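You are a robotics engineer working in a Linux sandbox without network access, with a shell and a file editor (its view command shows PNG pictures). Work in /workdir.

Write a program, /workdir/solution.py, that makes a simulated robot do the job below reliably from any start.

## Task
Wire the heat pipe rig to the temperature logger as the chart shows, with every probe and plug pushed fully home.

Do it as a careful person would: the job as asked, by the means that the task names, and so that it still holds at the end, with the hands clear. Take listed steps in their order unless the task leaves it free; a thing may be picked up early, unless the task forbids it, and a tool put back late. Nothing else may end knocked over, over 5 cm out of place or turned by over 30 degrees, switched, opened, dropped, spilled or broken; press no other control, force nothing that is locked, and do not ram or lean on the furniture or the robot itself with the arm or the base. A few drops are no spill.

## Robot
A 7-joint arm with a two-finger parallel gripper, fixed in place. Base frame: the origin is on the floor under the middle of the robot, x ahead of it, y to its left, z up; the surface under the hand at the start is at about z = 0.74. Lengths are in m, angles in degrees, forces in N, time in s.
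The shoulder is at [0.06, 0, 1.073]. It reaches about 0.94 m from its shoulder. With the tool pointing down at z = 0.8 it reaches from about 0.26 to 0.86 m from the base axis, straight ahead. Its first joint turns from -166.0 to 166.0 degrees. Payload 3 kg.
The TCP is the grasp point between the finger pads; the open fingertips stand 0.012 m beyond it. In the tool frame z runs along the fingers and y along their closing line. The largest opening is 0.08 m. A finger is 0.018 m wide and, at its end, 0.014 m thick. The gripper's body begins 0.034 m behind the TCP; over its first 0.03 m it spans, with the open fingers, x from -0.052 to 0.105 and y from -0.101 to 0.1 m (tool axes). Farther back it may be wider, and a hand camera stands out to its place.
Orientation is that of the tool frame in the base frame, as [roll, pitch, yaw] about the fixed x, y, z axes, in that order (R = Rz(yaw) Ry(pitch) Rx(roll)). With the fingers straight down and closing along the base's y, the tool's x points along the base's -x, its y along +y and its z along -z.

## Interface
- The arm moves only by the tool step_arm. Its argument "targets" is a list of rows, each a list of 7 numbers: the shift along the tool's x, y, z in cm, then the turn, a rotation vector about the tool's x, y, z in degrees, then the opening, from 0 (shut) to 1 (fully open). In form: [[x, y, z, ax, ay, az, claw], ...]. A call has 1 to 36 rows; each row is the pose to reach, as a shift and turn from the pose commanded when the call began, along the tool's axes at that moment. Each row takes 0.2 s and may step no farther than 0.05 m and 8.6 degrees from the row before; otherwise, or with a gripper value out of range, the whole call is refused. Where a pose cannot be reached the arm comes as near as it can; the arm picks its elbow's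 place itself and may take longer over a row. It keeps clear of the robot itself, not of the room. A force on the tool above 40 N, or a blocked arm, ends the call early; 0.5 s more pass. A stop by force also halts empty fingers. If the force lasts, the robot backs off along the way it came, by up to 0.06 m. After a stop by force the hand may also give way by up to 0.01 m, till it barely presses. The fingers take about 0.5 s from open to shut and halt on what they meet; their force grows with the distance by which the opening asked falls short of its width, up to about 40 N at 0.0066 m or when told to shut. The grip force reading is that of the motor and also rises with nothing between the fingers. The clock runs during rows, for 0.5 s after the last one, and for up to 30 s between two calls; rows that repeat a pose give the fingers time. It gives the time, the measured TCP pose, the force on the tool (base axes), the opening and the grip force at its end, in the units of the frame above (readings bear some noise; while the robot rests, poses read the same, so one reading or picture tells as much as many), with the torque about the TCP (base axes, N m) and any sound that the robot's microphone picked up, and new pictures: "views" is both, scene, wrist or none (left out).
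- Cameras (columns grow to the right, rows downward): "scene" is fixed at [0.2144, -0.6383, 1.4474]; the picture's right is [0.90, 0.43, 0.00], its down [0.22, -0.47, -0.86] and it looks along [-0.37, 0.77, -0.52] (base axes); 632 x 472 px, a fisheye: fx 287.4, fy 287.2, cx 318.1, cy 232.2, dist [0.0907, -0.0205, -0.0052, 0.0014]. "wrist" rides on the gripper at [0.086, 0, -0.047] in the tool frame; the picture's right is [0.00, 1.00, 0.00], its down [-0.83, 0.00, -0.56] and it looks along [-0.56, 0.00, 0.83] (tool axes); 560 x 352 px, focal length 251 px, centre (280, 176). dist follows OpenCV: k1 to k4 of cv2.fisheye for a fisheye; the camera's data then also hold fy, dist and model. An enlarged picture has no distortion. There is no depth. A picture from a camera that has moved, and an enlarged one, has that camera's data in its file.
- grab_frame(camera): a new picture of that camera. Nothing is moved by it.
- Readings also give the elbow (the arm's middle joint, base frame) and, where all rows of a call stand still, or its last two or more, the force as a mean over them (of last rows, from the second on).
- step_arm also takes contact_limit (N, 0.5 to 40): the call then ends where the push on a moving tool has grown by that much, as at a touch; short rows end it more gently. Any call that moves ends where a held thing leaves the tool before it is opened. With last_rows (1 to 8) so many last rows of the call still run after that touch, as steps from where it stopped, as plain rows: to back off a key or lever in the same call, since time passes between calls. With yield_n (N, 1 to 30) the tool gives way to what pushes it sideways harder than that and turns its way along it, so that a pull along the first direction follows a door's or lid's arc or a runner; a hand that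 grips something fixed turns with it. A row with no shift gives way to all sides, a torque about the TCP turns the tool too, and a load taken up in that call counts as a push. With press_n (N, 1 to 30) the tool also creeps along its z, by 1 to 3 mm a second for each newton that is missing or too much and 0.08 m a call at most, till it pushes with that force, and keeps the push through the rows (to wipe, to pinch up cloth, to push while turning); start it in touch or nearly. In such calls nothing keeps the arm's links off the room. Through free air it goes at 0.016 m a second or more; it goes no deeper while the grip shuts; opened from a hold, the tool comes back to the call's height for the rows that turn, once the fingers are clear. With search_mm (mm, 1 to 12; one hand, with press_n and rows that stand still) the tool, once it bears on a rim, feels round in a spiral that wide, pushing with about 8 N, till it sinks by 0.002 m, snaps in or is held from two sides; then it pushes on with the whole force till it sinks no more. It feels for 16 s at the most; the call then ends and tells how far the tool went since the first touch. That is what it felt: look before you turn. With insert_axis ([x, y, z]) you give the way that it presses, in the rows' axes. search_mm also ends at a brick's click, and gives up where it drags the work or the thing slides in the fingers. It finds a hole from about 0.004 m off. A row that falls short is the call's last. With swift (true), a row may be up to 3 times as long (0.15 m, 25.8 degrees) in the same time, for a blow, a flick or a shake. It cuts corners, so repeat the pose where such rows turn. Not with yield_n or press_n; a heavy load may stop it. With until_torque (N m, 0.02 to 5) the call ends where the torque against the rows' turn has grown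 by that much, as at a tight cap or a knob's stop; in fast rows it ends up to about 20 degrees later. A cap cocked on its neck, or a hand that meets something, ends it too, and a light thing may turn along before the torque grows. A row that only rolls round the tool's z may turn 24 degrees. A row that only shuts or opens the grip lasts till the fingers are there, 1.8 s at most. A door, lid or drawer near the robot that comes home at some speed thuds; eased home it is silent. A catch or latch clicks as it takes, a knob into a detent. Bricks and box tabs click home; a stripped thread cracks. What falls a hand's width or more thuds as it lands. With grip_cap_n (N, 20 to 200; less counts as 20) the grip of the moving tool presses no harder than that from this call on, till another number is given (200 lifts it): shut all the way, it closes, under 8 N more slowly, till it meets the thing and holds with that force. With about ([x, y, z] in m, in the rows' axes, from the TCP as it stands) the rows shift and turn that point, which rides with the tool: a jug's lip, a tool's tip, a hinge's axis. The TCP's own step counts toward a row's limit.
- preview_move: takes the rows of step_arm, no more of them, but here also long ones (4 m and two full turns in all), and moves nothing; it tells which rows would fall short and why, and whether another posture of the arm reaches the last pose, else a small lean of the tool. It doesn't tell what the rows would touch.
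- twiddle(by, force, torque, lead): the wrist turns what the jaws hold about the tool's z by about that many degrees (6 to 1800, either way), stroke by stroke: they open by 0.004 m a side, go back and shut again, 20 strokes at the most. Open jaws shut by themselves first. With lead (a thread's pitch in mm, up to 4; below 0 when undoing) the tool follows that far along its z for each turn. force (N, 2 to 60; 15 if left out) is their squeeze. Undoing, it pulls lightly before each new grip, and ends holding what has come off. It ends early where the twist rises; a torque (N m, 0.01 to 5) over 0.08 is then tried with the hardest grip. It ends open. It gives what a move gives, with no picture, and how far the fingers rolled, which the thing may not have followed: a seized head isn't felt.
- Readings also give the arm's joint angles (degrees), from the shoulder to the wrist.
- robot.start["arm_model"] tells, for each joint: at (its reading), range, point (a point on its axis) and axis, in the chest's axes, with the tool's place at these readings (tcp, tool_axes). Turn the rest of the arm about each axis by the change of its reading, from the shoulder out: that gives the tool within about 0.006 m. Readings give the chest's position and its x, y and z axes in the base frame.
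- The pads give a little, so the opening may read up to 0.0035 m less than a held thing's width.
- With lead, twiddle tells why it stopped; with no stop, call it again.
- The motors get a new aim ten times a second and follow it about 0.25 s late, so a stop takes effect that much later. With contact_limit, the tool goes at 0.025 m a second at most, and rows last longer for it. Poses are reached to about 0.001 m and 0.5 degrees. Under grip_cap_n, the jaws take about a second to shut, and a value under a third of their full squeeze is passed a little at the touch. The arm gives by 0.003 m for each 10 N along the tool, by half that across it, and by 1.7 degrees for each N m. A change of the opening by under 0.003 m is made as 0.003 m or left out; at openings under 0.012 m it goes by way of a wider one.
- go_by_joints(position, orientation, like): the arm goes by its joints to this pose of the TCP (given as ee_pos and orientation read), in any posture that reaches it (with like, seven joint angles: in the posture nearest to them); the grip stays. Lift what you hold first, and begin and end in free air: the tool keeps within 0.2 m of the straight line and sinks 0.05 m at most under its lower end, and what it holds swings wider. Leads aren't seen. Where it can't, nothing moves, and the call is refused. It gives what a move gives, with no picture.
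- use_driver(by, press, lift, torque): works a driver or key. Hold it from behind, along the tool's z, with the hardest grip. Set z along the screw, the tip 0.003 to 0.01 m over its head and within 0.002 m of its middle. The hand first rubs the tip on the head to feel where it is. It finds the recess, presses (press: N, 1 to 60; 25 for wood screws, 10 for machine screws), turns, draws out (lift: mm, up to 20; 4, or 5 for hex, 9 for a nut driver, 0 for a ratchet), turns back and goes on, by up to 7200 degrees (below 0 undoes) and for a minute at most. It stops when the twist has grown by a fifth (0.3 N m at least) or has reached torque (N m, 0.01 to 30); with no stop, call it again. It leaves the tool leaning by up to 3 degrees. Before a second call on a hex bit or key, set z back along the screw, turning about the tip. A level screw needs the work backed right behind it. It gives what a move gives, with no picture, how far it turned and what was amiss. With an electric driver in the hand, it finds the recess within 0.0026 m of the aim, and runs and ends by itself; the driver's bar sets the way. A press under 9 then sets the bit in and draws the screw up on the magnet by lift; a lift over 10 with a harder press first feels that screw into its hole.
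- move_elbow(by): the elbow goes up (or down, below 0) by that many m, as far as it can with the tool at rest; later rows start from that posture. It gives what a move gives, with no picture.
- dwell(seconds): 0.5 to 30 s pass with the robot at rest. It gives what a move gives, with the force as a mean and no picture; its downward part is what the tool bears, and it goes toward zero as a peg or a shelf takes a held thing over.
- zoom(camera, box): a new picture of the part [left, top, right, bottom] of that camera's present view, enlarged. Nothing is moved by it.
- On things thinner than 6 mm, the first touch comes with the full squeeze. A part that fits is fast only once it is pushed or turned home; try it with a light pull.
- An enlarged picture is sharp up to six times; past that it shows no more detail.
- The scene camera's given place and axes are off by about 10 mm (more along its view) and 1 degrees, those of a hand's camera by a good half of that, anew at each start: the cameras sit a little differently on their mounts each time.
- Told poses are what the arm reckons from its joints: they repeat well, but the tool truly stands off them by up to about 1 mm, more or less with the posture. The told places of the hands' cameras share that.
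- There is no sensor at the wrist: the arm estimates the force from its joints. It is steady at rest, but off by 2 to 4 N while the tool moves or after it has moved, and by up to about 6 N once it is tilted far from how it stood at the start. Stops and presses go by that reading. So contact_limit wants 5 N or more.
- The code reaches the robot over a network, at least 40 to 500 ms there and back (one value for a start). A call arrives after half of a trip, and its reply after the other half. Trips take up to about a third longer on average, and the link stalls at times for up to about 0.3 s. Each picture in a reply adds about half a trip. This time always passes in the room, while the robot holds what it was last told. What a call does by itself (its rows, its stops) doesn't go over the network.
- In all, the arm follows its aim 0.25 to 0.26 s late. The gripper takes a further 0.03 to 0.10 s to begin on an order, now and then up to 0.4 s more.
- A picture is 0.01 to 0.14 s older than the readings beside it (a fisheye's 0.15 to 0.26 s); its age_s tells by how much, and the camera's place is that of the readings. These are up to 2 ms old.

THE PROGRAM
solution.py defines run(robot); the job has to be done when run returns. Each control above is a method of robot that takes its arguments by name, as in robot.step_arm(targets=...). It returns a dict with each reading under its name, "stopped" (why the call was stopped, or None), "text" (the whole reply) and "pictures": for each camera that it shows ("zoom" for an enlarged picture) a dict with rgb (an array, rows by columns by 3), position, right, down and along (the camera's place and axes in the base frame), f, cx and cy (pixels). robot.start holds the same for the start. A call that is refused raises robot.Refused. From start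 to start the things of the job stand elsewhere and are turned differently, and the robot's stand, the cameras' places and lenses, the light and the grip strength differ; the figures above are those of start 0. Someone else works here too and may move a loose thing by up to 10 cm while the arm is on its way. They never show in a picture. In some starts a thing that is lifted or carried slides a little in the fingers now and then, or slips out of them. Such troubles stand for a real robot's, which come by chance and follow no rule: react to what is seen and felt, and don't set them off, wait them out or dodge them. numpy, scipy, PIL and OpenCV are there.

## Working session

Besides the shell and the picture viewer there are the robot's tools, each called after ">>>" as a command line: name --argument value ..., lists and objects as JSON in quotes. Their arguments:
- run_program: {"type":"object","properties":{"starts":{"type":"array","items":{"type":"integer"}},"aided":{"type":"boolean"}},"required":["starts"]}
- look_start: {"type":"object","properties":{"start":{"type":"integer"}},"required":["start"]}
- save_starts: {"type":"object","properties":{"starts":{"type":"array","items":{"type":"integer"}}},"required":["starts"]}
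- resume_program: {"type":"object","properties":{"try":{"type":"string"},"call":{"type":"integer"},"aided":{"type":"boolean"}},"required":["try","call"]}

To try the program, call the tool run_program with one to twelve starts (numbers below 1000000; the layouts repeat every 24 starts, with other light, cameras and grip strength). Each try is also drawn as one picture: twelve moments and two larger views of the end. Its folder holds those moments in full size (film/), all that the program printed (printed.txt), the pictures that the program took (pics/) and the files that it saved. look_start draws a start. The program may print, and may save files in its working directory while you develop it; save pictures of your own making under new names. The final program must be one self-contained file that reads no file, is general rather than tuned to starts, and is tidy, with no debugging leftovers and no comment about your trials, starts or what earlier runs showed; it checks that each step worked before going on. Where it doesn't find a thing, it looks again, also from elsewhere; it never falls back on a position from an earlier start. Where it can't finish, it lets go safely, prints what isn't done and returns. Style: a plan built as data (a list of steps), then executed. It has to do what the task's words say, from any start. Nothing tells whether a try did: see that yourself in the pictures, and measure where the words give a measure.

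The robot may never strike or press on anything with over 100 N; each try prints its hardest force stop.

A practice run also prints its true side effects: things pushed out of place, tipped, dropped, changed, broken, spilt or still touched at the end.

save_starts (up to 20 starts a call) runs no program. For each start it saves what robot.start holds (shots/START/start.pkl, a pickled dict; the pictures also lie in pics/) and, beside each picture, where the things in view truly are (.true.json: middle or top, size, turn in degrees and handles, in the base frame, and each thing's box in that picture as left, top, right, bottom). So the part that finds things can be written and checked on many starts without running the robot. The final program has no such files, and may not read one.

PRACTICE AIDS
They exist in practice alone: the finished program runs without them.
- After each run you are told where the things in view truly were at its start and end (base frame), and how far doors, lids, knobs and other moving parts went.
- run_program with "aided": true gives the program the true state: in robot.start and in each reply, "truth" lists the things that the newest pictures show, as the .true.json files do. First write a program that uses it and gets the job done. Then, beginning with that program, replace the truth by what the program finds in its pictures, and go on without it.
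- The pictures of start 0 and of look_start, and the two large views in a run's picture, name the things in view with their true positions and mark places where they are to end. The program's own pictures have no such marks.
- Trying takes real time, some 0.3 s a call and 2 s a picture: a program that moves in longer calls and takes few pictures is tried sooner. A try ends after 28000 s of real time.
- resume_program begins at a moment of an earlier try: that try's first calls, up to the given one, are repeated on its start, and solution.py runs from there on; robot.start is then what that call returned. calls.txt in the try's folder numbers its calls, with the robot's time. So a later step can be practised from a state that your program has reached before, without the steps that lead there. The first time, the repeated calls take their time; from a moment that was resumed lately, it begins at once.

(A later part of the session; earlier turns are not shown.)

```bash
cd /workdir; cat > devlib.py <<'EOF'
import numpy as np, cv2, pickle, time
from scipy.spatial.transform import Rotation as Rot

def rmat(o): return Rot.from_euler('xyz', o, degrees=True).as_matrix()
def tool(yaw, tilt=0.0):
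    """fingers down, camera looking toward heading yaw; tilt leans the fingers toward that heading"""
    return (Rot.from_euler('z', yaw, degrees=True) * Rot.from_euler('y', -tilt, degrees=True)).as_matrix() @ np.diag([-1., 1, -1])
class Arm:
    def __init__(s, robot):
        s.r = robot; s.last = robot.start; s.claw = s.last['grip_width'] / 0.08
        s.claw = min(1.0, s.claw); s.sync(); s.log = []
    def sync(s):
        s.p = np.array(s.last['ee_pos']); s.R = rmat(s.last['orientation'])
    def move(s, p, R=None, claw=None, step=0.04, hold=1, views='none', **kw):
        R = s.R if R is None else R
        if claw is not None: s.claw = claw
        p = np.array(p, float)
        while True:
            d = s.R.T @ (p - s.p); w = Rot.from_matrix(s.R.T @ R).as_rotvec(degrees=True)
            n = max(1, int(np.ceil(max(np.linalg.norm(d) / step, np.linalg.norm(w) / 8))))
            m = min(n, 36 - hold)
            rows = [[*(d * 100 * (i + 1) / n), *(w * (i + 1) / n), s.claw] for i in range(m)]
            rows += [rows[-1]] * hold
            rows = [[float(x) for x in r] for r in rows]
            s.last = s.r.step_arm(targets=rows, views=views, **kw)
            if s.last['stopped']:
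                s.sync(); return s.last
            s.p = s.p + s.R @ d * m / n; s.R = s.R @ Rot.from_rotvec(w * m / n, degrees=True).as_matrix()
            if m == n: return s.last
    def keep(s, name, pic, rep=None):
        s.log.append((name, pic, {k: v for k, v in s.last.items() if k != 'pictures'}))
    def grab(s, name, cam='wrist'):
        r = s.r.grab_frame(camera=cam); s.keep(name, r['pictures'][cam]); return r['pictures'][cam]
    def zoom(s, name, box, cam='wrist'):
        r = s.r.zoom(camera=cam, box=[int(b) for b in box]); s.keep(name, r['pictures']['zoom']); return r['pictures']['zoom']
    def save(s):
        pickle.dump(s.log, open('log.pkl', 'wb'))
EOF
cat > exp1.py <<'EOF'
def run(robot):
    a = Arm(robot)
    t=time.time()
    r = a.move([0.60, -0.2, 1.05], tool(0, 0)); print(r['text']); print(r.keys())
    a.grab('top'); z=a.zoom('topz', [0, 0, 560, 352]); print({k:(v if k!='rgb' else v.shape) for k,v in z.items()})
    z=a.zoom('topz2', [140, 88, 420, 264]); print({k:(v if k!='rgb' else v.shape) for k,v in z.items()})
    z=a.zoom('topz3', [140, 88, 240, 188]); print({k:(v if k!='rgb' else v.shape) for k,v in z.items()})
    for i,(x,y,z,tl) in enumerate([(0.66,-0.05,0.88,15),(0.66,-0.15,0.88,15),(0.66,-0.3,0.88,15),(0.66,-0.42,0.88,15),(0.62,-0.42,0.95,0),(0.62,-0.05,0.95,0)]):
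        r=a.move([x,y,z], tool(0,tl)); print(r['text'])
        a.grab(f'v{i}'); a.zoom(f'z{i}',[140,60,420,236])
    r=a.move([0.55,-0.15,1.05], tool(0,35)); print(r['text'])
    a.grab('chart')
    a.grab('scene','scene')
    a.save()
EOF
cat devlib.py exp1.py > solution.py
```

```text
(no output)
```

>>> run_program --starts '[6]' --aided true

```text
start 6: the program ran to its end; ended at 18 s after 26 calls; force stops 0; side effects: none; picture: runs/003_start6/film.png
truly, at the start (base frame, m): heater lead middle [0.716, -0.228, 0.743]; red plug middle [0.691, 0.03, 0.748], turned 5.0 degrees; red plug middle [0.74, -0.487, 0.748], turned -175.0 degrees; thermocouple lead middle [0.644, -0.136, 0.743]; steel probe middle [0.643, 0.126, 0.748], turned 0.0 degrees; yellow plug middle [0.645, -0.398, 0.748], turned -180.0 degrees; thermocouple lead middle [0.583, -0.181, 0.743]; steel probe middle [0.58, 0.081, 0.748], turned 1.0 degrees; yellow plug middle [0.586, -0.443, 0.748], turned -179.0 degrees; thermocouple lead middle [0.544, -0.255, 0.743]; steel probe middle [0.532, 0.006, 0.748], turned 3.0 degrees; yellow plug middle [0.556, -0.517, 0.748], turned -177.0 degrees; thermocouple lead middle [0.496, -0.114, 0.743]; steel probe middle [0.494, 0.148, 0.748], turned 0.0 degrees; yellow plug middle [0.499, -0.376, 0.748], turned -179.0 degrees
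truly, at the end (base frame, m): heater lead middle [0.716, -0.228, 0.743]; red plug middle [0.691, 0.03, 0.748], turned 5.0 degrees; red plug middle [0.74, -0.487, 0.748], turned -175.0 degrees; thermocouple lead middle [0.644, -0.136, 0.743]; steel probe middle [0.643, 0.126, 0.748], turned 0.0 degrees; yellow plug middle [0.645, -0.398, 0.748], turned -180.0 degrees; thermocouple lead middle [0.583, -0.181, 0.743]; steel probe middle [0.58, 0.081, 0.748], turned 1.0 degrees; yellow plug middle [0.586, -0.443, 0.748], turned -179.0 degrees; thermocouple lead middle [0.544, -0.255, 0.743]; steel probe middle [0.532, 0.006, 0.748], turned 3.0 degrees; yellow plug middle [0.556, -0.517, 0.748], turned -177.0 degrees; thermocouple lead middle [0.496, -0.114, 0.743]; steel probe middle [0.494, 0.148, 0.748], turned 0.0 degrees; yellow plug middle [0.499, -0.376, 0.748], turned -179.0 degrees
rque: [0.0, -0.29, -0.04]
grip_width: 0.08
grasp_force: 0.0
joint angles: [-13.0, 23.0, -0.8, 123.0, 11.5, 19.9, -24.1]
elbow: [0.2541, -0.046, 1.332]
joints allow a turn about the tool's z of: [170.0, -230.0]
chest position: [0.0001, 0.0001, 1.0729]
chest axes: [[1.0, -0.0001, 0.0], [0.0001, 1.0, 0.0], [0.0, 0.0, 1.0]]
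t: 8.7
ee_pos: [0.6602, -0.3003, 0.8798]
orientation: [179.8, 14.8, -180.0]
contact_force: [-1.0, -0.8, -0.9]
ft_torque: [0.0, -0.34, -0.07]
grip_width: 0.08
grasp_force: 0.2
joint angles: [-27.1, 30.2, 0.1, 109.9, 14.8, 27.4, -39.3]
elbow: [0.2651, -0.1052, 1.3041]
joints allow a turn about the tool's z of: [180.0, -210.0]
chest position: [0.0001, -0.0, 1.0729]
chest axes: [[1.0, -0.0001, 0.0], [0.0001, 1.0, 0.0], [0.0, 0.0, 1.0]]
t: 10.6
ee_pos: [0.6597, -0.42, 0.8797]
orientation: [179.9, 14.8, -180.0]
contact_force: [-0.7, -0.2, 1.0]
ft_torque: [-0.1, -0.3, -0.01]
grip_width: 0.08
grasp_force: 0.0
joint angles: [-35.8, 39.8, -0.3, 92.7, 15.2, 36.5, -47.3]
elbow: [0.2749, -0.1559, 1.2629]
joints allow a turn about the tool's z of: [180.0, -200.0]
chest position: [0.0001, 0.0001, 1.0729]
chest axes: [[1.0, -0.0001, 0.0], [0.0001, 1.0, 0.0], [0.0, 0.0, 1.0]]
t: 12.3
ee_pos: [0.6202, -0.4197, 0.9498]
orientation: [-179.9, 0.0, 179.8]
contact_force: [-0.5, 0.4, 1.1]
ft_torque: [-0.08, -0.35, -0.08]
grip_width: 0.08
grasp_force: 0.2
joint angles: [-30.9, 33.6, -7.2, 88.7, 4.7, 57.9, -39.2]
elbow: [0.2631, -0.1342, 1.2911]
joints allow a turn about the tool's z of: [170.0, -180.0]
chest position: [0.0002, 0.0001, 1.0729]
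chest axes: [[1.0, 0.0, -0.0001], [0.0, 1.0, 0.0], [0.0001, 0.0, 1.0]]
t: 15.4
ee_pos: [0.6202, -0.0498, 0.9506]
orientation: [-179.8, 0.0, 179.8]
contact_force: [-1.1, -0.7, 0.8]
ft_torque: [0.06, -0.31, -0.02]
grip_width: 0.08
grasp_force: 0.1
joint angles: [-6.6, 11.2, 1.6, 123.2, -0.7, 45.6, -4.4]
elbow: [0.2009, -0.014, 1.3669]
joints allow a turn about the tool's z of: [130.0, -210.0]
chest position: [0.0001, 0.0001, 1.0729]
chest axes: [[1.0, 0.0001, 0.0], [-0.0001, 1.0, 0.0], [0.0, 0.0, 1.0]]
t: 17.6
ee_pos: [0.5499, -0.15, 1.05]
orientation: [-179.8, 35.1, -179.7]
contact_force: [-1.1, 0.2, 0.6]
ft_torque: [-0.02, -0.22, -0.16]
grip_width: 0.08
grasp_force: 0.0
joint angles: [-4.0, -14.3, -11.1, 149.6, 30.8, 12.1, -44.1]
elbow: [0.059, -0.0159, 1.3992]
joints allow a turn about the tool's z of: [180.0, -240.0]
chest position: [0.0, 0.0001, 1.0729]
chest axes: [[1.0, -0.0001, 0.0], [0.0001, 1.0, 0.0], [0.0, 0.0, 1.0]]
```

```bash
cd /workdir; ls -R runs/003_start6 | head -70; head -40 runs/003_start6/printed.txt; cat runs/003_start6/calls.txt | cut -c1-200
```

```text
runs/003_start6:
calls.txt
film
film.png
log.pkl
pics
printed.txt
solution.py

runs/003_start6/film:
00_0s.png
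01_0s.png
02_5s.png
03_5s.png
04_11s.png
05_11s.png
06_16s.png
07_16s.png
08_18s.png
09_18s.png
10_18s.png
11_18s.png

runs/003_start6/pics:
000_scene.json
000_scene.png
000_wrist.json
000_wrist.png
002_wrist.json
002_wrist.png
003_zoom.json
003_zoom.png
004_zoom.json
004_zoom.png
005_zoom.json
005_zoom.png
007_wrist.json
007_wrist.png
009_zoom.json
009_zoom.png
011_wrist.json
011_wrist.png
012_zoom.json
012_zoom.png
014_wrist.json
014_wrist.png
015_zoom.json
015_zoom.png
018_wrist.json
018_wrist.png
019_zoom.json
019_zoom.png
021_wrist.json
021_wrist.png
022_zoom.json
022_zoom.png
024_wrist.json
024_wrist.png
025_zoom.json
025_zoom.png
028_wrist.json
028_wrist.png
029_scene.json
029_scene.png
t: 2.1
ee_pos: [0.5999, -0.1999, 1.0495]
orientation: [180.0, 0.0, 180.0]
contact_force: [-0.1, 0.7, 0.1]
ft_torque: [-0.09, -0.3, -0.06]
grip_width: 0.08
grasp_force: 0.1
joint angles: [-9.8, 6.0, -10.8, 114.3, 1.3, 59.8, -21.2]
elbow: [0.169, -0.0349, 1.3789]
joints allow a turn about the tool's z of: [140.0, -190.0]
chest position: [0.0001, 0.0001, 1.0729]
chest axes: [[1.0, 0.0, 0.0], [0.0, 1.0, 0.0], [0.0, 0.0, 1.0]]
dict_keys(['stopped', 'text', 't', 'ee_pos', 'orientation', 'contact_force', 'ft_torque', 'grip_width', 'grasp_force', 'joint angles', 'elbow', "joints allow a turn about the tool's z of", 'chest position', 'chest axes', 'truth', 'pictures'])
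{'position': array([ 0.515 , -0.1995,  1.0966]), 'right': array([6.0e-04, 1.0e+00, 1.1e-03]), 'down': array([ 0.8274, -0.0011,  0.5615]), 'along': array([ 5.615e-01,  5.000e-04, -8.274e-01]), 'f': 250.9, 'cx': 280.0, 'cy': 176.0, 'age_s': 0.026, 'rgb': (352, 560, 3)}
{'position': array([ 0.515 , -0.1995,  1.0966]), 'right': array([6.0e-04, 1.0e+00, 1.1e-03]), 'down': array([ 0.8275, -0.0011,  0.5615]), 'along': array([ 5.615e-01,  5.000e-04, -8.275e-01]), 'f': 501.8, 'cx': 280.0, 'cy': 176.0, 'age_s': 0.049, 'rgb': (352, 560, 3)}
{'position': array([ 0.515 , -0.1995,  1.0966]), 'right': array([6.0e-04, 1.0e+00, 1.1e-03]), 'down': array([ 0.8275, -0.0011,  0.5615]), 'along': array([ 5.615e-01,  5.000e-04, -8.275e-01]), 'f': 883.1, 'cx': 596.8, 'cy': 309.8, 'age_s': 0.051, 'rgb': (352, 560, 3)}
t: 4.9
ee_pos: [0.6598, -0.05, 0.8799]
orientation: [179.9, 14.9, -180.0]
contact_force: [0.0, 0.2, 0.1]
ft_torque: [0.03, -0.23, 0.02]
grip_width: 0.08
grasp_force: 0.1
joint angles: [-1.4, 20.9, -3.0, 126.9, 7.2, 17.5, -10.6]
elbow: [0.2501, -0.009, 1.339]
joints allow a turn about the tool's z of: [170.0, -240.0]
chest position: [0.0001, 0.0001, 1.0729]
chest axes: [[1.0, 0.0001, 0.0], [-0.0001, 1.0, 0.0], [0.0, 0.0, 1.0]]
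t: 6.8
ee_pos: [0.6591, -0.1503, 0.88]
orientation: [179.9, 14.8, -180.0]
contact_force: [-0.6, 1.2, 1.2]
ft_torque: [0.0, -0.29, -0.04]
grip_width: 0.08
grasp_force: 0.0
joint angles: [-13.0, 23.0, -0.8, 123.0, 11.5, 19.9, -24.1]
elbow: [0.2541, -0.046, 1.332]
joints allow a turn about the tool's z of: [170.0, -230.0]
chest position: [0.0001, 0.0001, 1.0729]
chest axes: [[1.0, -0.0001, 0.0], [0.0001, 1.0, 0.0], [0.0, 0.0, 1.0]]
1 2.1 s step_arm
2 2.4 s grab_frame
3 2.5 s zoom
4 2.7 s zoom
5 2.9 s zoom
6 4.9 s step_arm
7 5.0 s grab_frame
8 5.3 s zoom
9 6.8 s step_arm
10 6.8 s grab_frame
11 7.0 s zoom
12 8.7 s step_arm
13 8.8 s grab_frame
14 8.9 s zoom
15 10.6 s step_arm
16 10.7 s grab_frame
17 10.8 s zoom
18 12.3 s step_arm
19 12.4 s grab_frame
20 12.5 s zoom
21 15.4 s step_arm
22 15.5 s grab_frame
23 15.7 s zoom
24 17.6 s step_arm
25 17.7 s grab_frame
26 17.9 s grab_frame
```

```bash
cd /workdir; cat > mont.py <<'EOF'
import sys, pickle, cv2, numpy as np
def montage(ims, cols=3, names=None):
    h=max(i.shape[0] for i in ims); w=max(i.shape[1] for i in ims)
    rows=(len(ims)+cols-1)//cols
    out=np.zeros((rows*h,cols*w,3),np.uint8)
    for k,i in enumerate(ims):
        y,x=k//cols*h,k%cols*w
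        out[y:y+i.shape[0],x:x+i.shape[1]]=i
        if names: cv2.putText(out,names[k],(x+4,y+14),0,0.5,(0,255,0),1)
    return out
if __name__=='__main__':
    L=pickle.load(open(sys.argv[1]+'/log.pkl','rb'))
    sel=sys.argv[3:] 
    L=[l for l in L if not sel or any(l[0].startswith(s) for s in sel)]
    ims=[np.ascontiguousarray(l[1]['rgb'][::-1,::-1,::-1] if l[1]['rgb'].shape[0]==352 else l[1]['rgb'][:,:,::-1]) for l in L]
    cv2.imwrite('v/a.png',montage(ims,int(sys.argv[2]),[l[0] for l in L]))
EOF
python3 mont.py runs/003_start6 3 top v z chart
```

```text
(no output)
```

View /workdir/v/a.png

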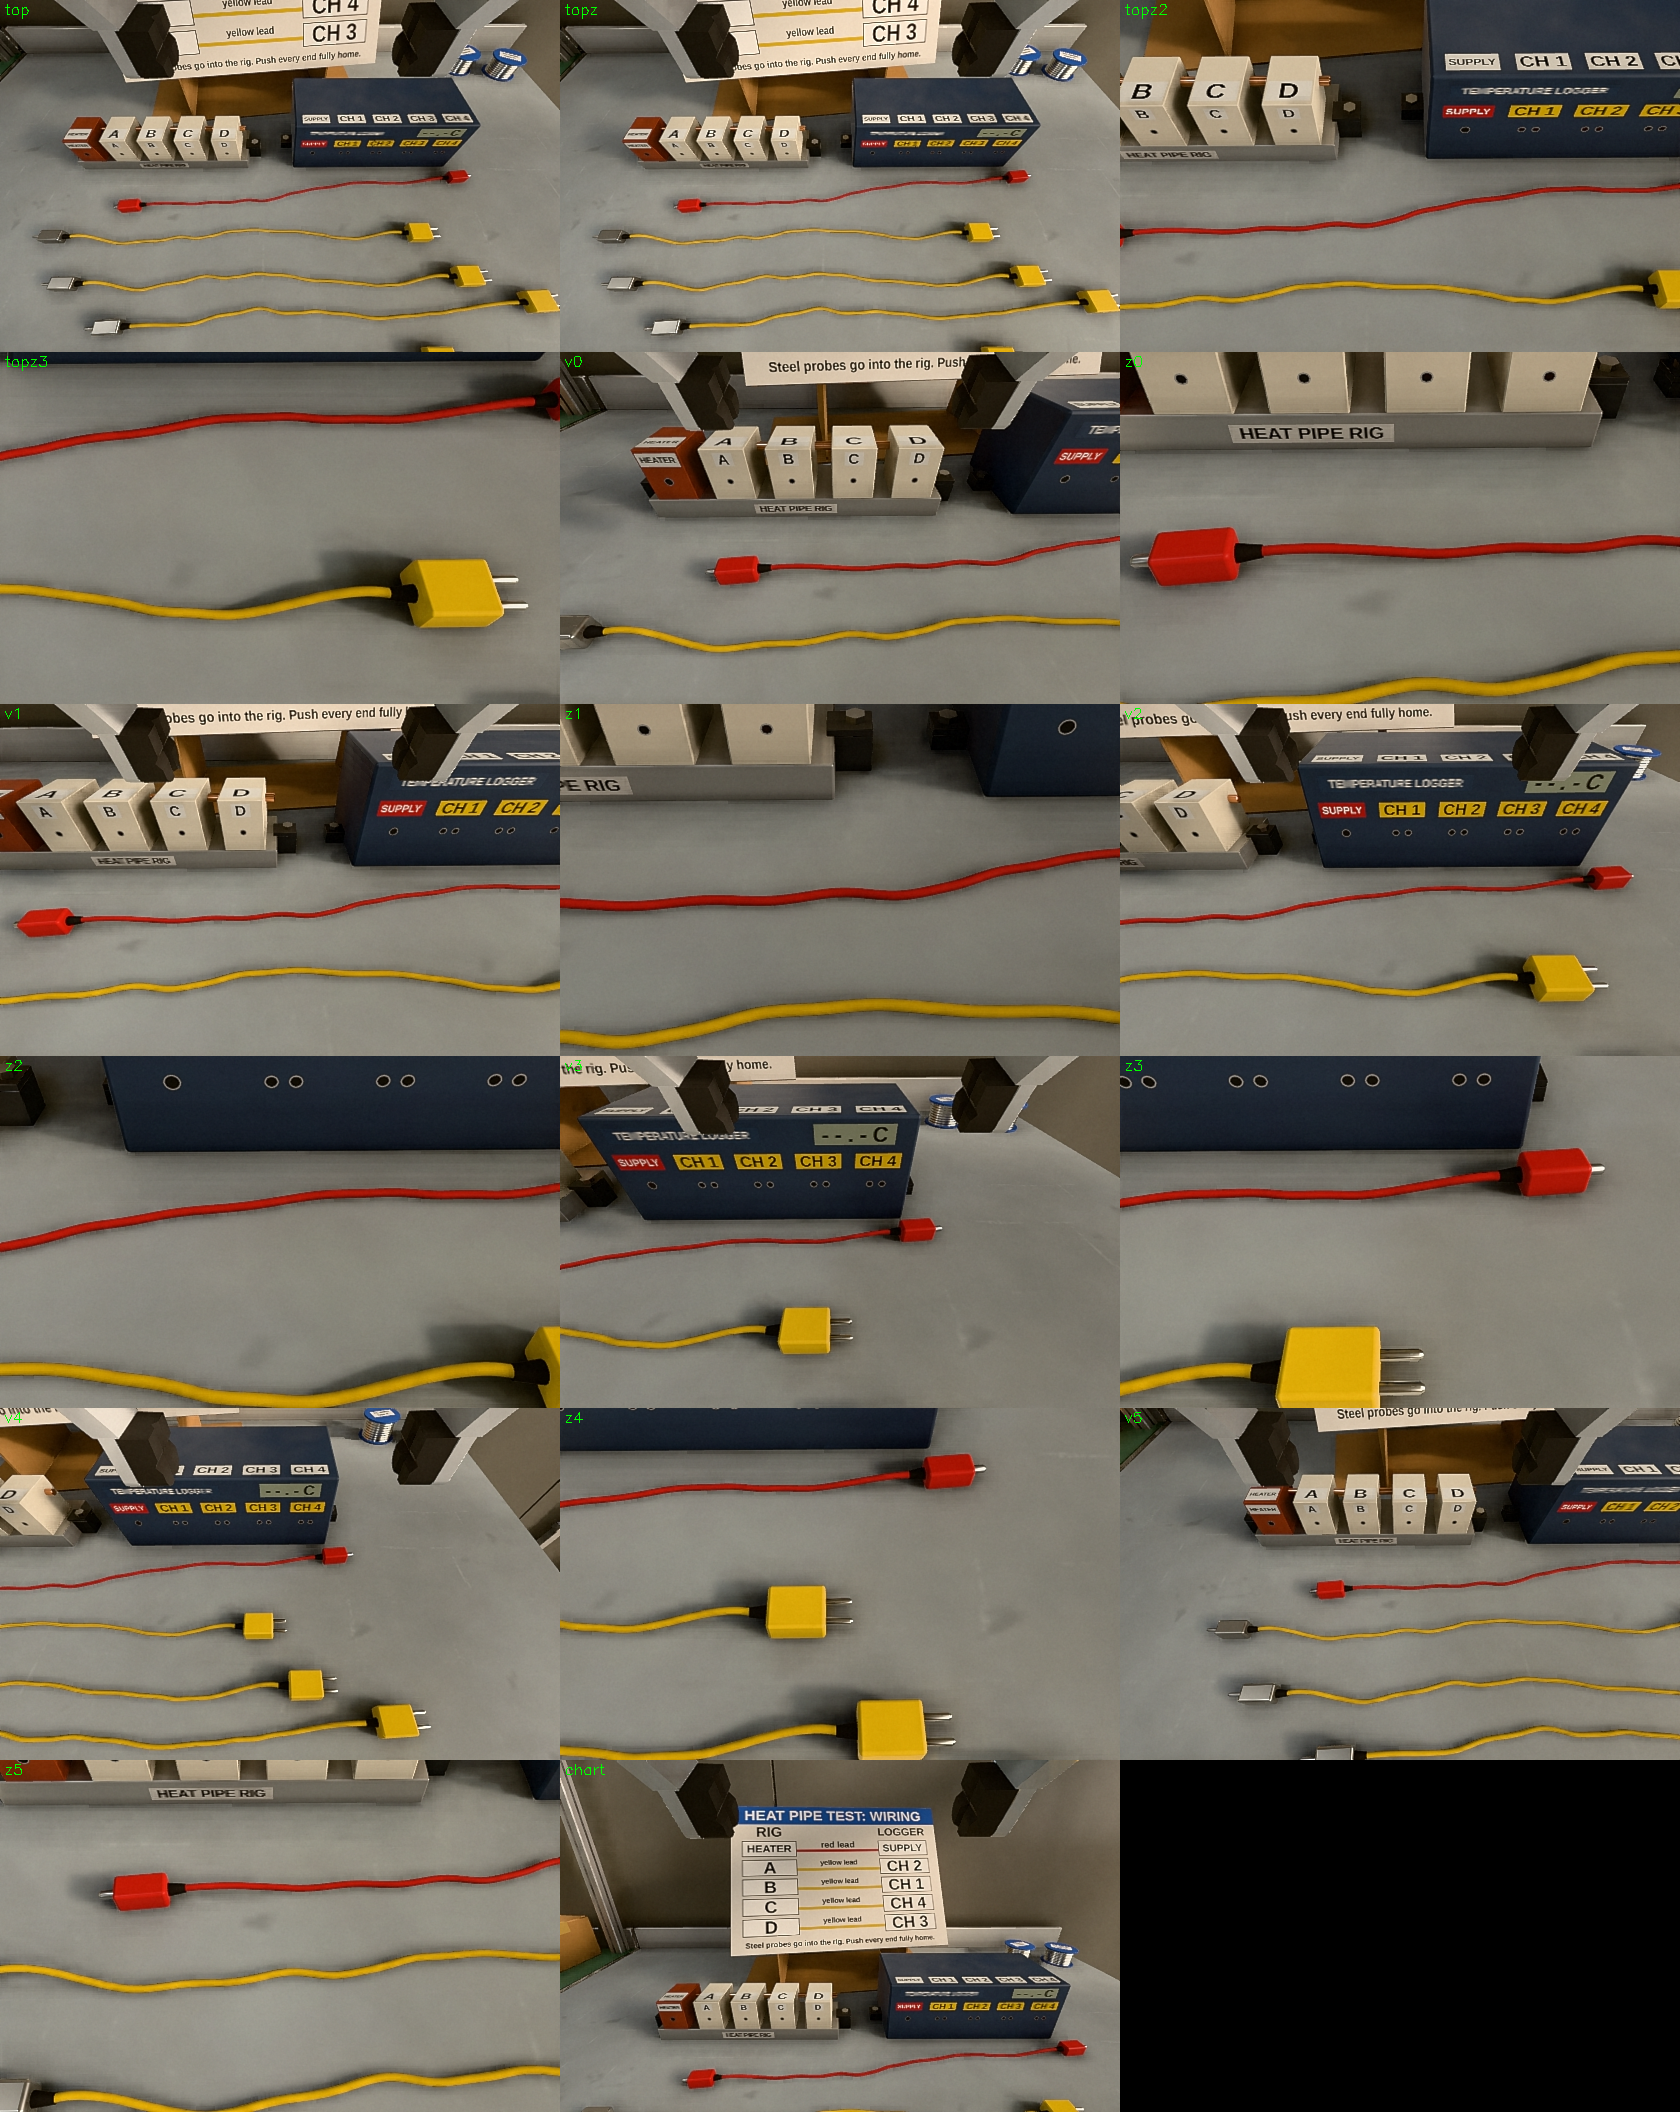

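```bash
cd /workdir; cat > tri.py <<'EOF'
import pickle, numpy as np, cv2
from devlib import *
from scipy.optimize import least_squares
L={l[0]:l for l in pickle.load(open('runs/003_start6/log.pkl','rb'))}
obs={
'H':{'v0':(669,481),'v5':(1271,1523),'top':(86,154),'chart':(676,2018)},
'A':{'v0':(724,481),'v1':(59,834),'v5':(1317,1523),'top':(122,154),'chart':(709,2018),'z0':(1181,378)},
'B':{'v0':(791,481),'v1':(124,834),'v5':(1362,1523),'z0':(1304,378)},
'C':{'v0':(853,481),'v1':(182,833),'v5':(1408,1522),'z0':(1426,377),'z1':(644,729)},
'D':{'v0':(914,480),'v1':(242,833),'v5':(1453,1522),'z0':(1549,376),'z1':(766,729),'topz2':(1295,131)},
'S':{'v0':(1065,479),'v1':(393,831),'v2':(1346,832),'v3':(652,1185),'z2':(172,1082),'z1':(1067,727),'topz2':(1465,129),'v4':(138,1522)},
'1a':{'v1':(443,831),'v2':(1396,832),'v3':(702,1185),'z2':(271,1081),'topz2':(1522,129)},
'1b':{'v1':(455,831),'v2':(1408,832),'v3':(714,1185),'z2':(296,1081),'topz2':(1535,129)},
'2a':{'v2':(1452,832),'v3':(758,1185),'z2':(383,1080),'z3':(1236,1081)},
'2b':{'v2':(1464,832),'v3':(770,1185),'z2':(407,1080),'z3':(1260,1081)},
'3a':{'v2':(1508,831),'v3':(813,1184),'z2':(494,1079),'z3':(1347,1080)},
'3b':{'v2':(1520,831),'v3':(826,1184),'z2':(519,1079),'z3':(1372,1080)},
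'4a':{'v2':(1564,831),'v3':(869,1184),'z3':(1459,1080)},
'4b':{'v2':(1576,831),'v3':(882,1184),'z3':(1484,1079)},
'logTL':{'v2':(1300,768),'top':(293,124),'v4':(86,1479),'chart':(885,1986)},
'logTR':{'v3':(919,1114),'top':(480,124),'v4':(338,1478),'chart':(1071,1985)},
'logBL':{'v2':(1325,867),'top':(295,166),'v4':(131,1545),'v3':(645,1220),'z2':(127,1151)},
'logBR':{'v2':(1580,866),'top':(450,166),'v3':(905,1219),'z3':(1523,1149)},
'logBackL':{'top':(293,78),'chart':(879,1953)},
'Dtop':{'v0':(944,449),'v1':(268,802),'v5':(1476,1502),'topz2':(1325,104)},
'DtopL':{'v0':(892,449),'v1':(220,802),'v5':(1440,1502),'topz2':(1263,104)},
'Dbot':{'v0':(932,498),'v1':(263,851),'v5':(1467,1533),'z0':(1584,411),'z1':(811,763)},
'baseTR':{'z0':(1601,418),'z1':(835,770),'topz2':(1338,150)},
'baseBR':{'z0':(1592,447),'z1':(833,799),'topz2':(1336,160)},
'chartBL':{'chart':(731,1955),'top':(124,82),'v0':(747,386)},
'chartTL':{'chart':(739,1807)},
}
def cam(n,x):
    p=L[n][1]; R=np.stack([p['right'],p['down'],p['along']],1)
    return p['position']+R@x[:3], R@Rot.from_rotvec(x[3:6]).as_matrix(), p
def uv(n,q): return np.array([559-q[0]%560,351-q[1]%352],float)
def tri(o,x):
    A=np.zeros((3,3));b=np.zeros(3)
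    for n,q in o.items():
        c,R,p=cam(n,x); u=uv(n,q); d=R@[(u[0]-p['cx'])/p['f'],(u[1]-p['cy'])/p['f'],1]; d/=np.linalg.norm(d)
        M=np.eye(3)-np.outer(d,d); A+=M;b+=M@c
    return np.linalg.solve(A,b)
def res(x):
    r=[]
    for k,o in obs.items():
        if len(o)<2: continue
        P=tri(o,x)
        for n,q in o.items():
            c,R,p=cam(n,x); v=R.T@(P-c); r+=list(v[:2]/v[2]*p['f']+[p['cx'],p['cy']]-uv(n,q))
    return np.r_[r,x[:3]/0.005,x[3:]/0.01]
s=least_squares(res,np.zeros(6),loss='soft_l1'); print(s.x[:3]*1000,np.degrees(s.x[3:]),np.std(s.fun),np.std(res(np.zeros(6))))
for k,o in obs.items():
    if len(o)>1: print(k,tri(o,s.x).round(4),tri(o,np.zeros(6)).round(4))
EOF
python3 tri.py
```

```text
[1.84493546e-03 1.49463267e+00 4.54112968e+00] [0.53676547 0.11007676 0.27578041] 1.0463402007729006 1.3015887031051705
H [0.7646 0.1014 0.786 ] [0.7656 0.1037 0.7863]
A [0.7661 0.0497 0.7842] [0.7657 0.0507 0.7858]
B [ 0.7707 -0.0052  0.7807] [ 0.7695 -0.0048  0.7832]
C [ 0.7668 -0.0612  0.7838] [ 0.765  -0.0612  0.7868]
D [ 0.7671 -0.116   0.7834] [ 0.7664 -0.1164  0.7863]
S [ 0.7667 -0.251   0.7842] [ 0.7643 -0.2514  0.7881]
1a [ 0.7668 -0.2958  0.784 ] [ 0.7649 -0.2962  0.7875]
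1b [ 0.7669 -0.3065  0.7838] [ 0.7651 -0.307   0.7873]
2a [ 0.7662 -0.3459  0.7841] [ 0.7629 -0.3462  0.7877]
2b [ 0.7662 -0.3567  0.784 ] [ 0.7629 -0.3569  0.7876]
3a [ 0.766  -0.3956  0.7845] [ 0.7627 -0.3958  0.7884]
3b [ 0.7668 -0.4069  0.784 ] [ 0.7635 -0.4072  0.7879]
4a [ 0.7653 -0.4456  0.7845] [ 0.762  -0.4458  0.7886]
4b [ 0.7665 -0.4572  0.7839] [ 0.7632 -0.4574  0.788 ]
logTL [ 0.778  -0.2181  0.8349] [ 0.7756 -0.2184  0.839 ]
logTR [ 0.7688 -0.4794  0.8411] [ 0.7678 -0.4805  0.8455]
logBL [ 0.766  -0.2244  0.7457] [ 0.7647 -0.2243  0.7485]
logBR [ 0.7655 -0.4829  0.7451] [ 0.766  -0.4849  0.7477]
logBackL [ 0.8798 -0.2222  0.8387] [ 0.8841 -0.2235  0.8405]
Dtop [ 0.7763 -0.1402  0.8066] [ 0.776  -0.1407  0.81  ]
DtopL [ 0.7747 -0.0964  0.8082] [ 0.7744 -0.0966  0.8112]
Dbot [ 0.7631 -0.1349  0.7672] [ 0.7615 -0.1355  0.7705]
baseTR [ 0.7678 -0.147   0.7595] [ 0.7675 -0.1477  0.7622]
baseBR [ 0.7667 -0.1452  0.7436] [ 0.7665 -0.146   0.7462]
chartBL [0.8709 0.05   0.839 ] [0.8707 0.051  0.842 ]
```

```bash
cd /workdir; cat > exp2.py <<'EOF'
def run(robot):
    a = Arm(robot)
    def show(tag, r): print(tag, r['t'], r['ee_pos'], r['orientation'], r['contact_force'], r['ft_torque'], r['grip_width'], r['stopped'])
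    a.move([0.62, 0.25, 0.9], tool(0, 0), claw=0.25)
    for tl in (0, 15, 20, 25, 30, 40, -30, -40, -50):
        a.move([0.62, 0.25, 0.83], tool(0, tl))
        a.move([0.62, 0.25, 0.80 if tl>25 else 0.78], tool(0, tl))
        r = a.move([0.62, 0.25, 0.74], step=0.003, contact_limit=5); show(f'table {tl}', r)
        if tl==0: print(r['text'])
        a.move([0.62, 0.25, 0.83])
    a.move([0.62, 0.25, 0.9], tool(0, 0))
    a.move([0.66, -0.31, 0.9], tool(0, 0))
    for tl in (0, 10, 15, 20, 25, 30):
        a.move([0.69, -0.31, 0.785], tool(0, tl))
        r = a.move([0.77, -0.31, 0.785], step=0.003, contact_limit=5); show(f'logger {tl}', r)
        if tl in (0,20):
            a.grab('w%d'%tl); a.zoom('s%d'%tl,[170,220,330,340],'scene')
        a.move([0.69, -0.31, 0.785])
    a.save()
EOF
cat devlib.py exp2.py > solution.py
```

```text
(no output)
```

>>> run_program --starts '[6]'

```text
start 6: the program ran to its end; ended at 108 s after 61 calls; force stops 0; side effects: none; picture: runs/004_start6/film.png
truly, at the start (base frame, m): heater lead middle [0.716, -0.228, 0.743]; red plug middle [0.691, 0.03, 0.748], turned 5.0 degrees; red plug middle [0.74, -0.487, 0.748], turned -175.0 degrees; thermocouple lead middle [0.644, -0.136, 0.743]; steel probe middle [0.643, 0.126, 0.748], turned 0.0 degrees; yellow plug middle [0.645, -0.398, 0.748], turned -180.0 degrees; thermocouple lead middle [0.583, -0.181, 0.743]; steel probe middle [0.58, 0.081, 0.748], turned 1.0 degrees; yellow plug middle [0.586, -0.443, 0.748], turned -179.0 degrees; thermocouple lead middle [0.544, -0.255, 0.743]; steel probe middle [0.532, 0.006, 0.748], turned 3.0 degrees; yellow plug middle [0.556, -0.517, 0.748], turned -177.0 degrees; thermocouple lead middle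 [0.496, -0.114, 0.743]; steel probe middle [0.494, 0.148, 0.748], turned 0.0 degrees; yellow plug middle [0.499, -0.376, 0.748], turned -179.0 degrees
truly, at the end (base frame, m): heater lead middle [0.716, -0.228, 0.743]; red plug middle [0.74, -0.487, 0.748], turned -175.0 degrees; thermocouple lead middle [0.644, -0.136, 0.743]; steel probe middle [0.643, 0.126, 0.748], turned 0.0 degrees; yellow plug middle [0.645, -0.398, 0.748], turned -180.0 degrees; thermocouple lead middle [0.583, -0.181, 0.743]; steel probe middle [0.58, 0.081, 0.748], turned 1.0 degrees; yellow plug middle [0.586, -0.443, 0.748], turned -179.0 degrees; thermocouple lead middle [0.544, -0.255, 0.743]; steel probe middle [0.532, 0.006, 0.748], turned 3.0 degrees; yellow plug middle [0.556, -0.517, 0.748], turned -177.0 degrees; thermocouple lead middle [0.496, -0.114, 0.743]; steel probe middle [0.494, 0.148, 0.748], turned 0.0 degrees; yellow plug middle [0.499, -0.376, 0.748], turned -179.0 degrees; wiring chart middle [0.987, -0.146, 0.918], turned -83.0 degrees
 2.5] [-0.16, -0.1, -0.27] 0.0199 stopped in row 15: the force on the tool changed by as much as was asked; the commanded pose now lies on the row's line, as far along as the tool got
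table -30 49.0 [0.6208, 0.2499, 0.7551] [-179.9, -30.1, 179.9] [-2.7, -0.8, 3.0] [0.23, -0.6, 0.04] 0.0199 stopped in row 11: the force on the tool changed by as much as was asked; the commanded pose now lies on the row's line, as far along as the tool got
table -40 55.5 [0.6189, 0.2496, 0.7551] [179.9, -39.7, -180.0] [0.7, -1.1, 2.4] [0.08, -0.15, -0.01] 0.0199 stopped in row 11: the force on the tool changed by as much as was asked; the commanded pose now lies on the row's line, as far along as the tool got
table -50 61.9 [0.6198, 0.2503, 0.7546] [-179.8, -50.3, 179.7] [-3.4, 0.6, 2.1] [0.0, -0.5, -0.1] 0.0199 stopped in row 11: the force on the tool changed by as much as was asked; the commanded pose now lies on the row's line, as far along as the tool got
logger 0 73.0 [0.7134, -0.3103, 0.7854] [179.8, 0.4, -179.9] [-2.2, -0.7, 0.1] [0.03, -0.39, -0.14] 0.0199 stopped in row 9: the force on the tool changed by as much as was asked; the commanded pose now lies on the row's line, as far along as the tool got
logger 10 78.7 [0.7215, -0.3098, 0.784] [-179.8, 9.9, -179.9] [-1.7, -0.6, 1.1] [0.04, -0.19, 0.0] 0.0199 stopped in row 13: the force on the tool changed by as much as was asked; the commanded pose now lies on the row's line, as far along as the tool got
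logger 15 84.8 [0.736, -0.3104, 0.7857] [179.9, 15.0, 180.0] [-1.1, 1.3, 0.4] [-0.17, -0.34, -0.05] 0.0199 stopped in row 17: the force on the tool changed by as much as was asked; the commanded pose now lies on the row's line, as far along as the tool got
logger 20 91.6 [0.7426, -0.3098, 0.7841] [-179.8, 19.8, -179.8] [-1.7, -1.0, 1.0] [0.05, -0.21, 0.03] 0.0199 stopped in row 20: the force on the tool changed by as much as was asked; the commanded pose now lies on the row's line, as far along as the tool got
logger 25 99.3 [0.7517, -0.3098, 0.7861] [179.9, 24.9, 179.7] [-1.5, -0.2, 0.3] [-0.09, -0.31, -0.03] 0.0199 stopped in row 23: the force on the tool changed by as much as was asked; the commanded pose now lies on the row's line, as far along as the tool got
logger 30 106.8 [0.7511, -0.3101, 0.7846] [179.7, 30.2, 179.9] [-2.4, 0.3, 0.9] [-0.21, -0.31, -0.13] 0.0199 stopped in row 23: the force on the tool changed by as much as was asked; the commanded pose now lies on the row's line, as far along as the tool got
```

```bash
cd /workdir; cut -c1-130 runs/004_start6/printed.txt; python3 mont.py runs/004_start6 2
```

```text
table 0 7.7 [0.6198, 0.25, 0.7606] [179.9, -0.1, 180.0] [-0.5, -0.6, 2.3] [0.07, -0.29, -0.1] 0.0199 stopped in row 9: the force o
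t: 7.7
ee_pos: [0.6198, 0.25, 0.7606]
orientation: [179.9, -0.1, 180.0]
contact_force: [-0.5, -0.6, 2.3]
ft_torque: [0.07, -0.29, -0.1]
grip_width: 0.0199
grasp_force: 0.0
joint angles: [15.1, 40.3, 8.6, 110.7, -11.1, 29.8, 31.4]
elbow: [0.3139, 0.081, 1.2611]
joints allow a turn about the tool's z of: [130.0, -270.0]
chest position: [0.0001, 0.0001, 1.0729]
chest axes: [[1.0, 0.0, 0.0], [0.0, 1.0, 0.0], [0.0, 0.0, 1.0]]
stopped in row 9: the force on the tool changed by as much as was asked; the commanded pose now lies on the row's line, as far alo
table 15 14.2 [0.6199, 0.2499, 0.7542] [-179.8, 15.2, -179.7] [-1.9, -2.3, 2.2] [-0.03, -0.23, -0.07] 0.0198 stopped in row 11: th
table 20 20.2 [0.62, 0.2498, 0.7579] [-180.0, 20.0, 179.7] [-2.6, 0.8, 1.8] [-0.1, -0.3, -0.11] 0.0199 stopped in row 10: the forc
table 25 26.6 [0.6203, 0.2505, 0.7547] [-179.9, 24.8, -179.9] [-0.7, -0.3, 1.8] [-0.06, -0.21, 0.01] 0.0199 stopped in row 11: the
table 30 34.0 [0.6199, 0.2499, 0.7551] [179.7, 30.1, 179.8] [-0.3, 1.7, 0.8] [-0.43, -0.11, -0.15] 0.0199 stopped in row 18: the f
table 40 41.2 [0.6199, 0.2503, 0.7639] [-180.0, 39.9, -179.8] [-0.4, 0.3, 2.5] [-0.16, -0.1, -0.27] 0.0199 stopped in row 15: the 
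table -30 49.0 [0.6208, 0.2499, 0.7551] [-179.9, -30.1, 179.9] [-2.7, -0.8, 3.0] [0.23, -0.6, 0.04] 0.0199 stopped in row 11: the 
table -40 55.5 [0.6189, 0.2496, 0.7551] [179.9, -39.7, -180.0] [0.7, -1.1, 2.4] [0.08, -0.15, -0.01] 0.0199 stopped in row 11: the
table -50 61.9 [0.6198, 0.2503, 0.7546] [-179.8, -50.3, 179.7] [-3.4, 0.6, 2.1] [0.0, -0.5, -0.1] 0.0199 stopped in row 11: the fo
logger 0 73.0 [0.7134, -0.3103, 0.7854] [179.8, 0.4, -179.9] [-2.2, -0.7, 0.1] [0.03, -0.39, -0.14] 0.0199 stopped in row 9: the f
logger 10 78.7 [0.7215, -0.3098, 0.784] [-179.8, 9.9, -179.9] [-1.7, -0.6, 1.1] [0.04, -0.19, 0.0] 0.0199 stopped in row 13: the f
logger 15 84.8 [0.736, -0.3104, 0.7857] [179.9, 15.0, 180.0] [-1.1, 1.3, 0.4] [-0.17, -0.34, -0.05] 0.0199 stopped in row 17: the 
logger 20 91.6 [0.7426, -0.3098, 0.7841] [-179.8, 19.8, -179.8] [-1.7, -1.0, 1.0] [0.05, -0.21, 0.03] 0.0199 stopped in row 20: th
logger 25 99.3 [0.7517, -0.3098, 0.7861] [179.9, 24.9, 179.7] [-1.5, -0.2, 0.3] [-0.09, -0.31, -0.03] 0.0199 stopped in row 23: th
logger 30 106.8 [0.7511, -0.3101, 0.7846] [179.7, 30.2, 179.9] [-2.4, 0.3, 0.9] [-0.21, -0.31, -0.13] 0.0199 stopped in row 23: th
```

View /workdir/v/a.png

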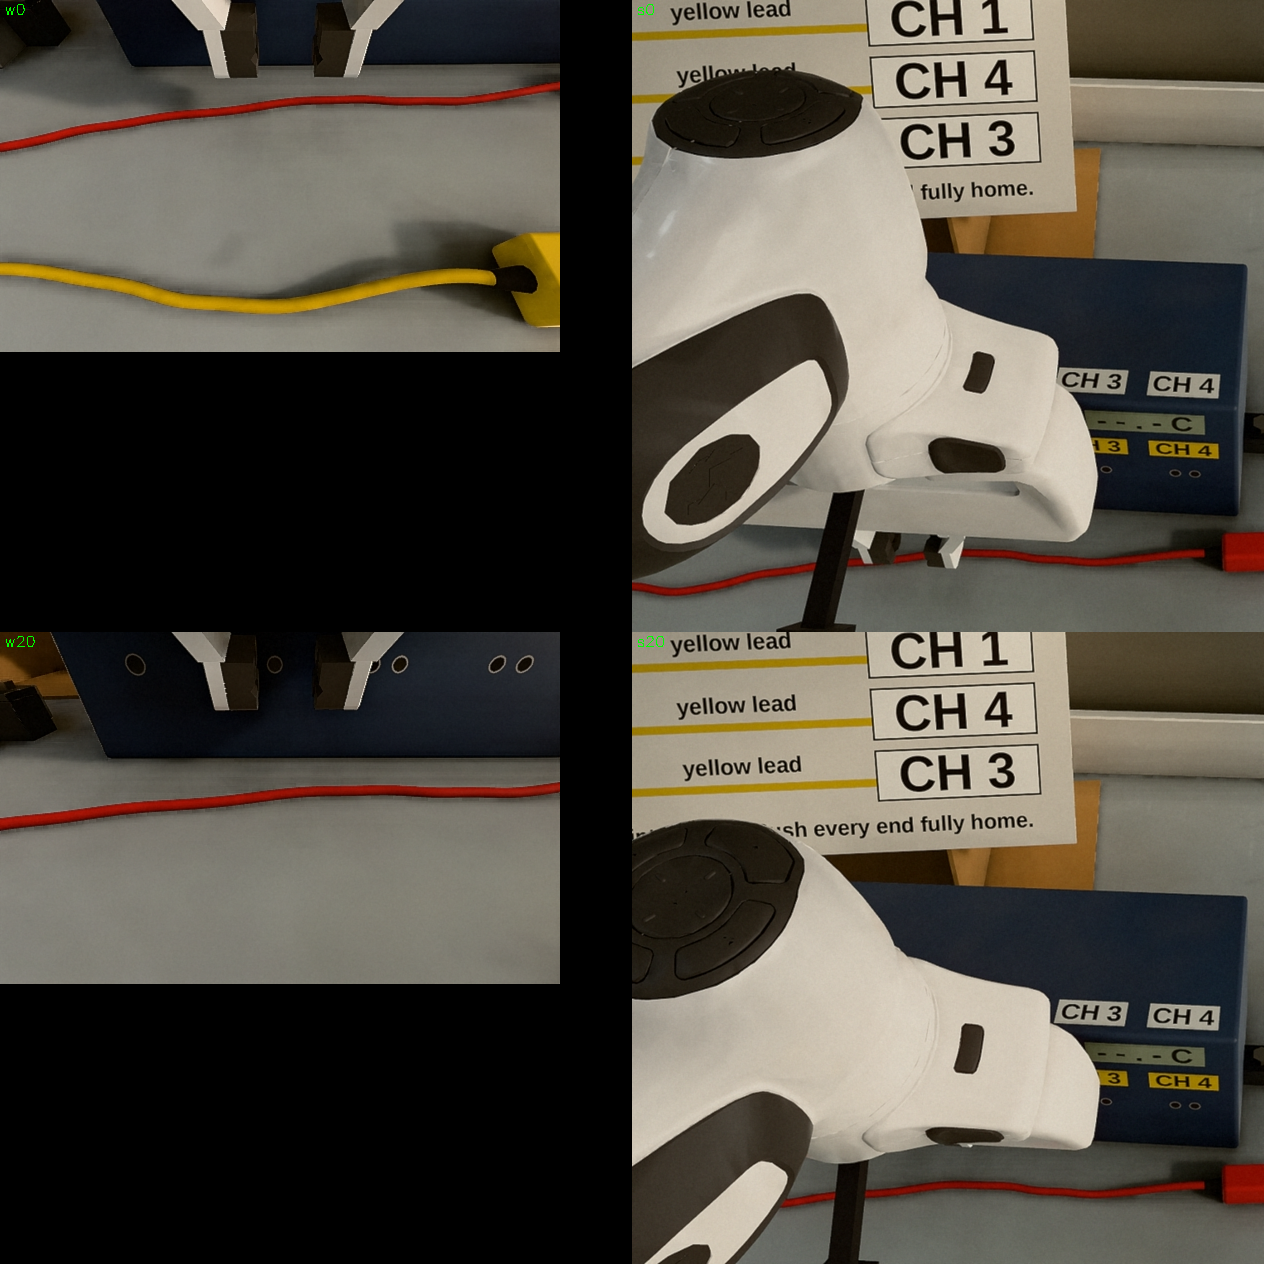

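```bash
cd /workdir; cat > exp3.py <<'EOF'
def run(robot):
    a = Arm(robot)
    def show(tag, r): print(tag, r['t'], r['ee_pos'], r['orientation'], r['contact_force'], r['ft_torque'], r['grip_width'], r['grasp_force'], (r['stopped'] or '')[:40])
    a.move([0.62, 0.25, 0.9], tool(0, 0), claw=0.25)
    for tl in (0, 25, 30, 40):
        a.move([0.62, 0.25, 0.83], tool(0, tl))
        a.move([0.62, 0.25, 0.80 if tl>25 else 0.77], tool(0, tl))
        r = a.move([0.62, 0.25, 0.74], step=0.003, contact_limit=10); show(f'table {tl}', r)
        a.move([0.62, 0.25, 0.83])
    a.move([0.62, 0.25, 0.95], tool(0, 0))
    a.move([0.68, -0.25, 0.92], tool(90, 0))
    a.grab('sc','scene'); a.zoom('sprof',[130,130,400,400],'scene')
    a.move([0.68, -0.25, 0.92], tool(0, 0))
    for tl in (0, 10, 15, 18, 20, 22, 25):
        a.move([0.69, -0.31, 0.78], tool(0, tl))
        r = a.move([0.77, -0.31, 0.78], step=0.003, contact_limit=10); show(f'logger {tl}', r)
        a.move([0.69, -0.31, 0.78])
    a.move([0.64, -0.25, 0.9], tool(0, 0))
    # sideways against logger, with roll
    for roll in (0, 15, 30):
        R = Rot.from_euler('y', -roll, degrees=True).as_matrix() @ tool(-90, 0)
        a.move([0.62, -0.28, 0.9], R)
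        a.move([0.62, -0.28, 0.785], R)
        r = a.move([0.76, -0.28, 0.785], step=0.004, contact_limit=10); show(f'side {roll}', r)
        a.move([0.62, -0.28, 0.785]); a.move([0.62, -0.28, 0.9])
    a.move([0.60, 0.25, 0.9], tool(0, 0))
    for roll in (15, 20, 25, 30, 40):
        R = Rot.from_euler('x', roll, degrees=True).as_matrix() @ tool(0, 0)
        a.move([0.60, 0.27, 0.82], R)
        r = a.move([0.60, 0.27, 0.74], step=0.004, contact_limit=10); show(f'table roll {roll}', r)
        a.move([0.60, 0.27, 0.82])
    a.save()
EOF
cat devlib.py exp3.py > solution.py
```

```text
(no output)
```

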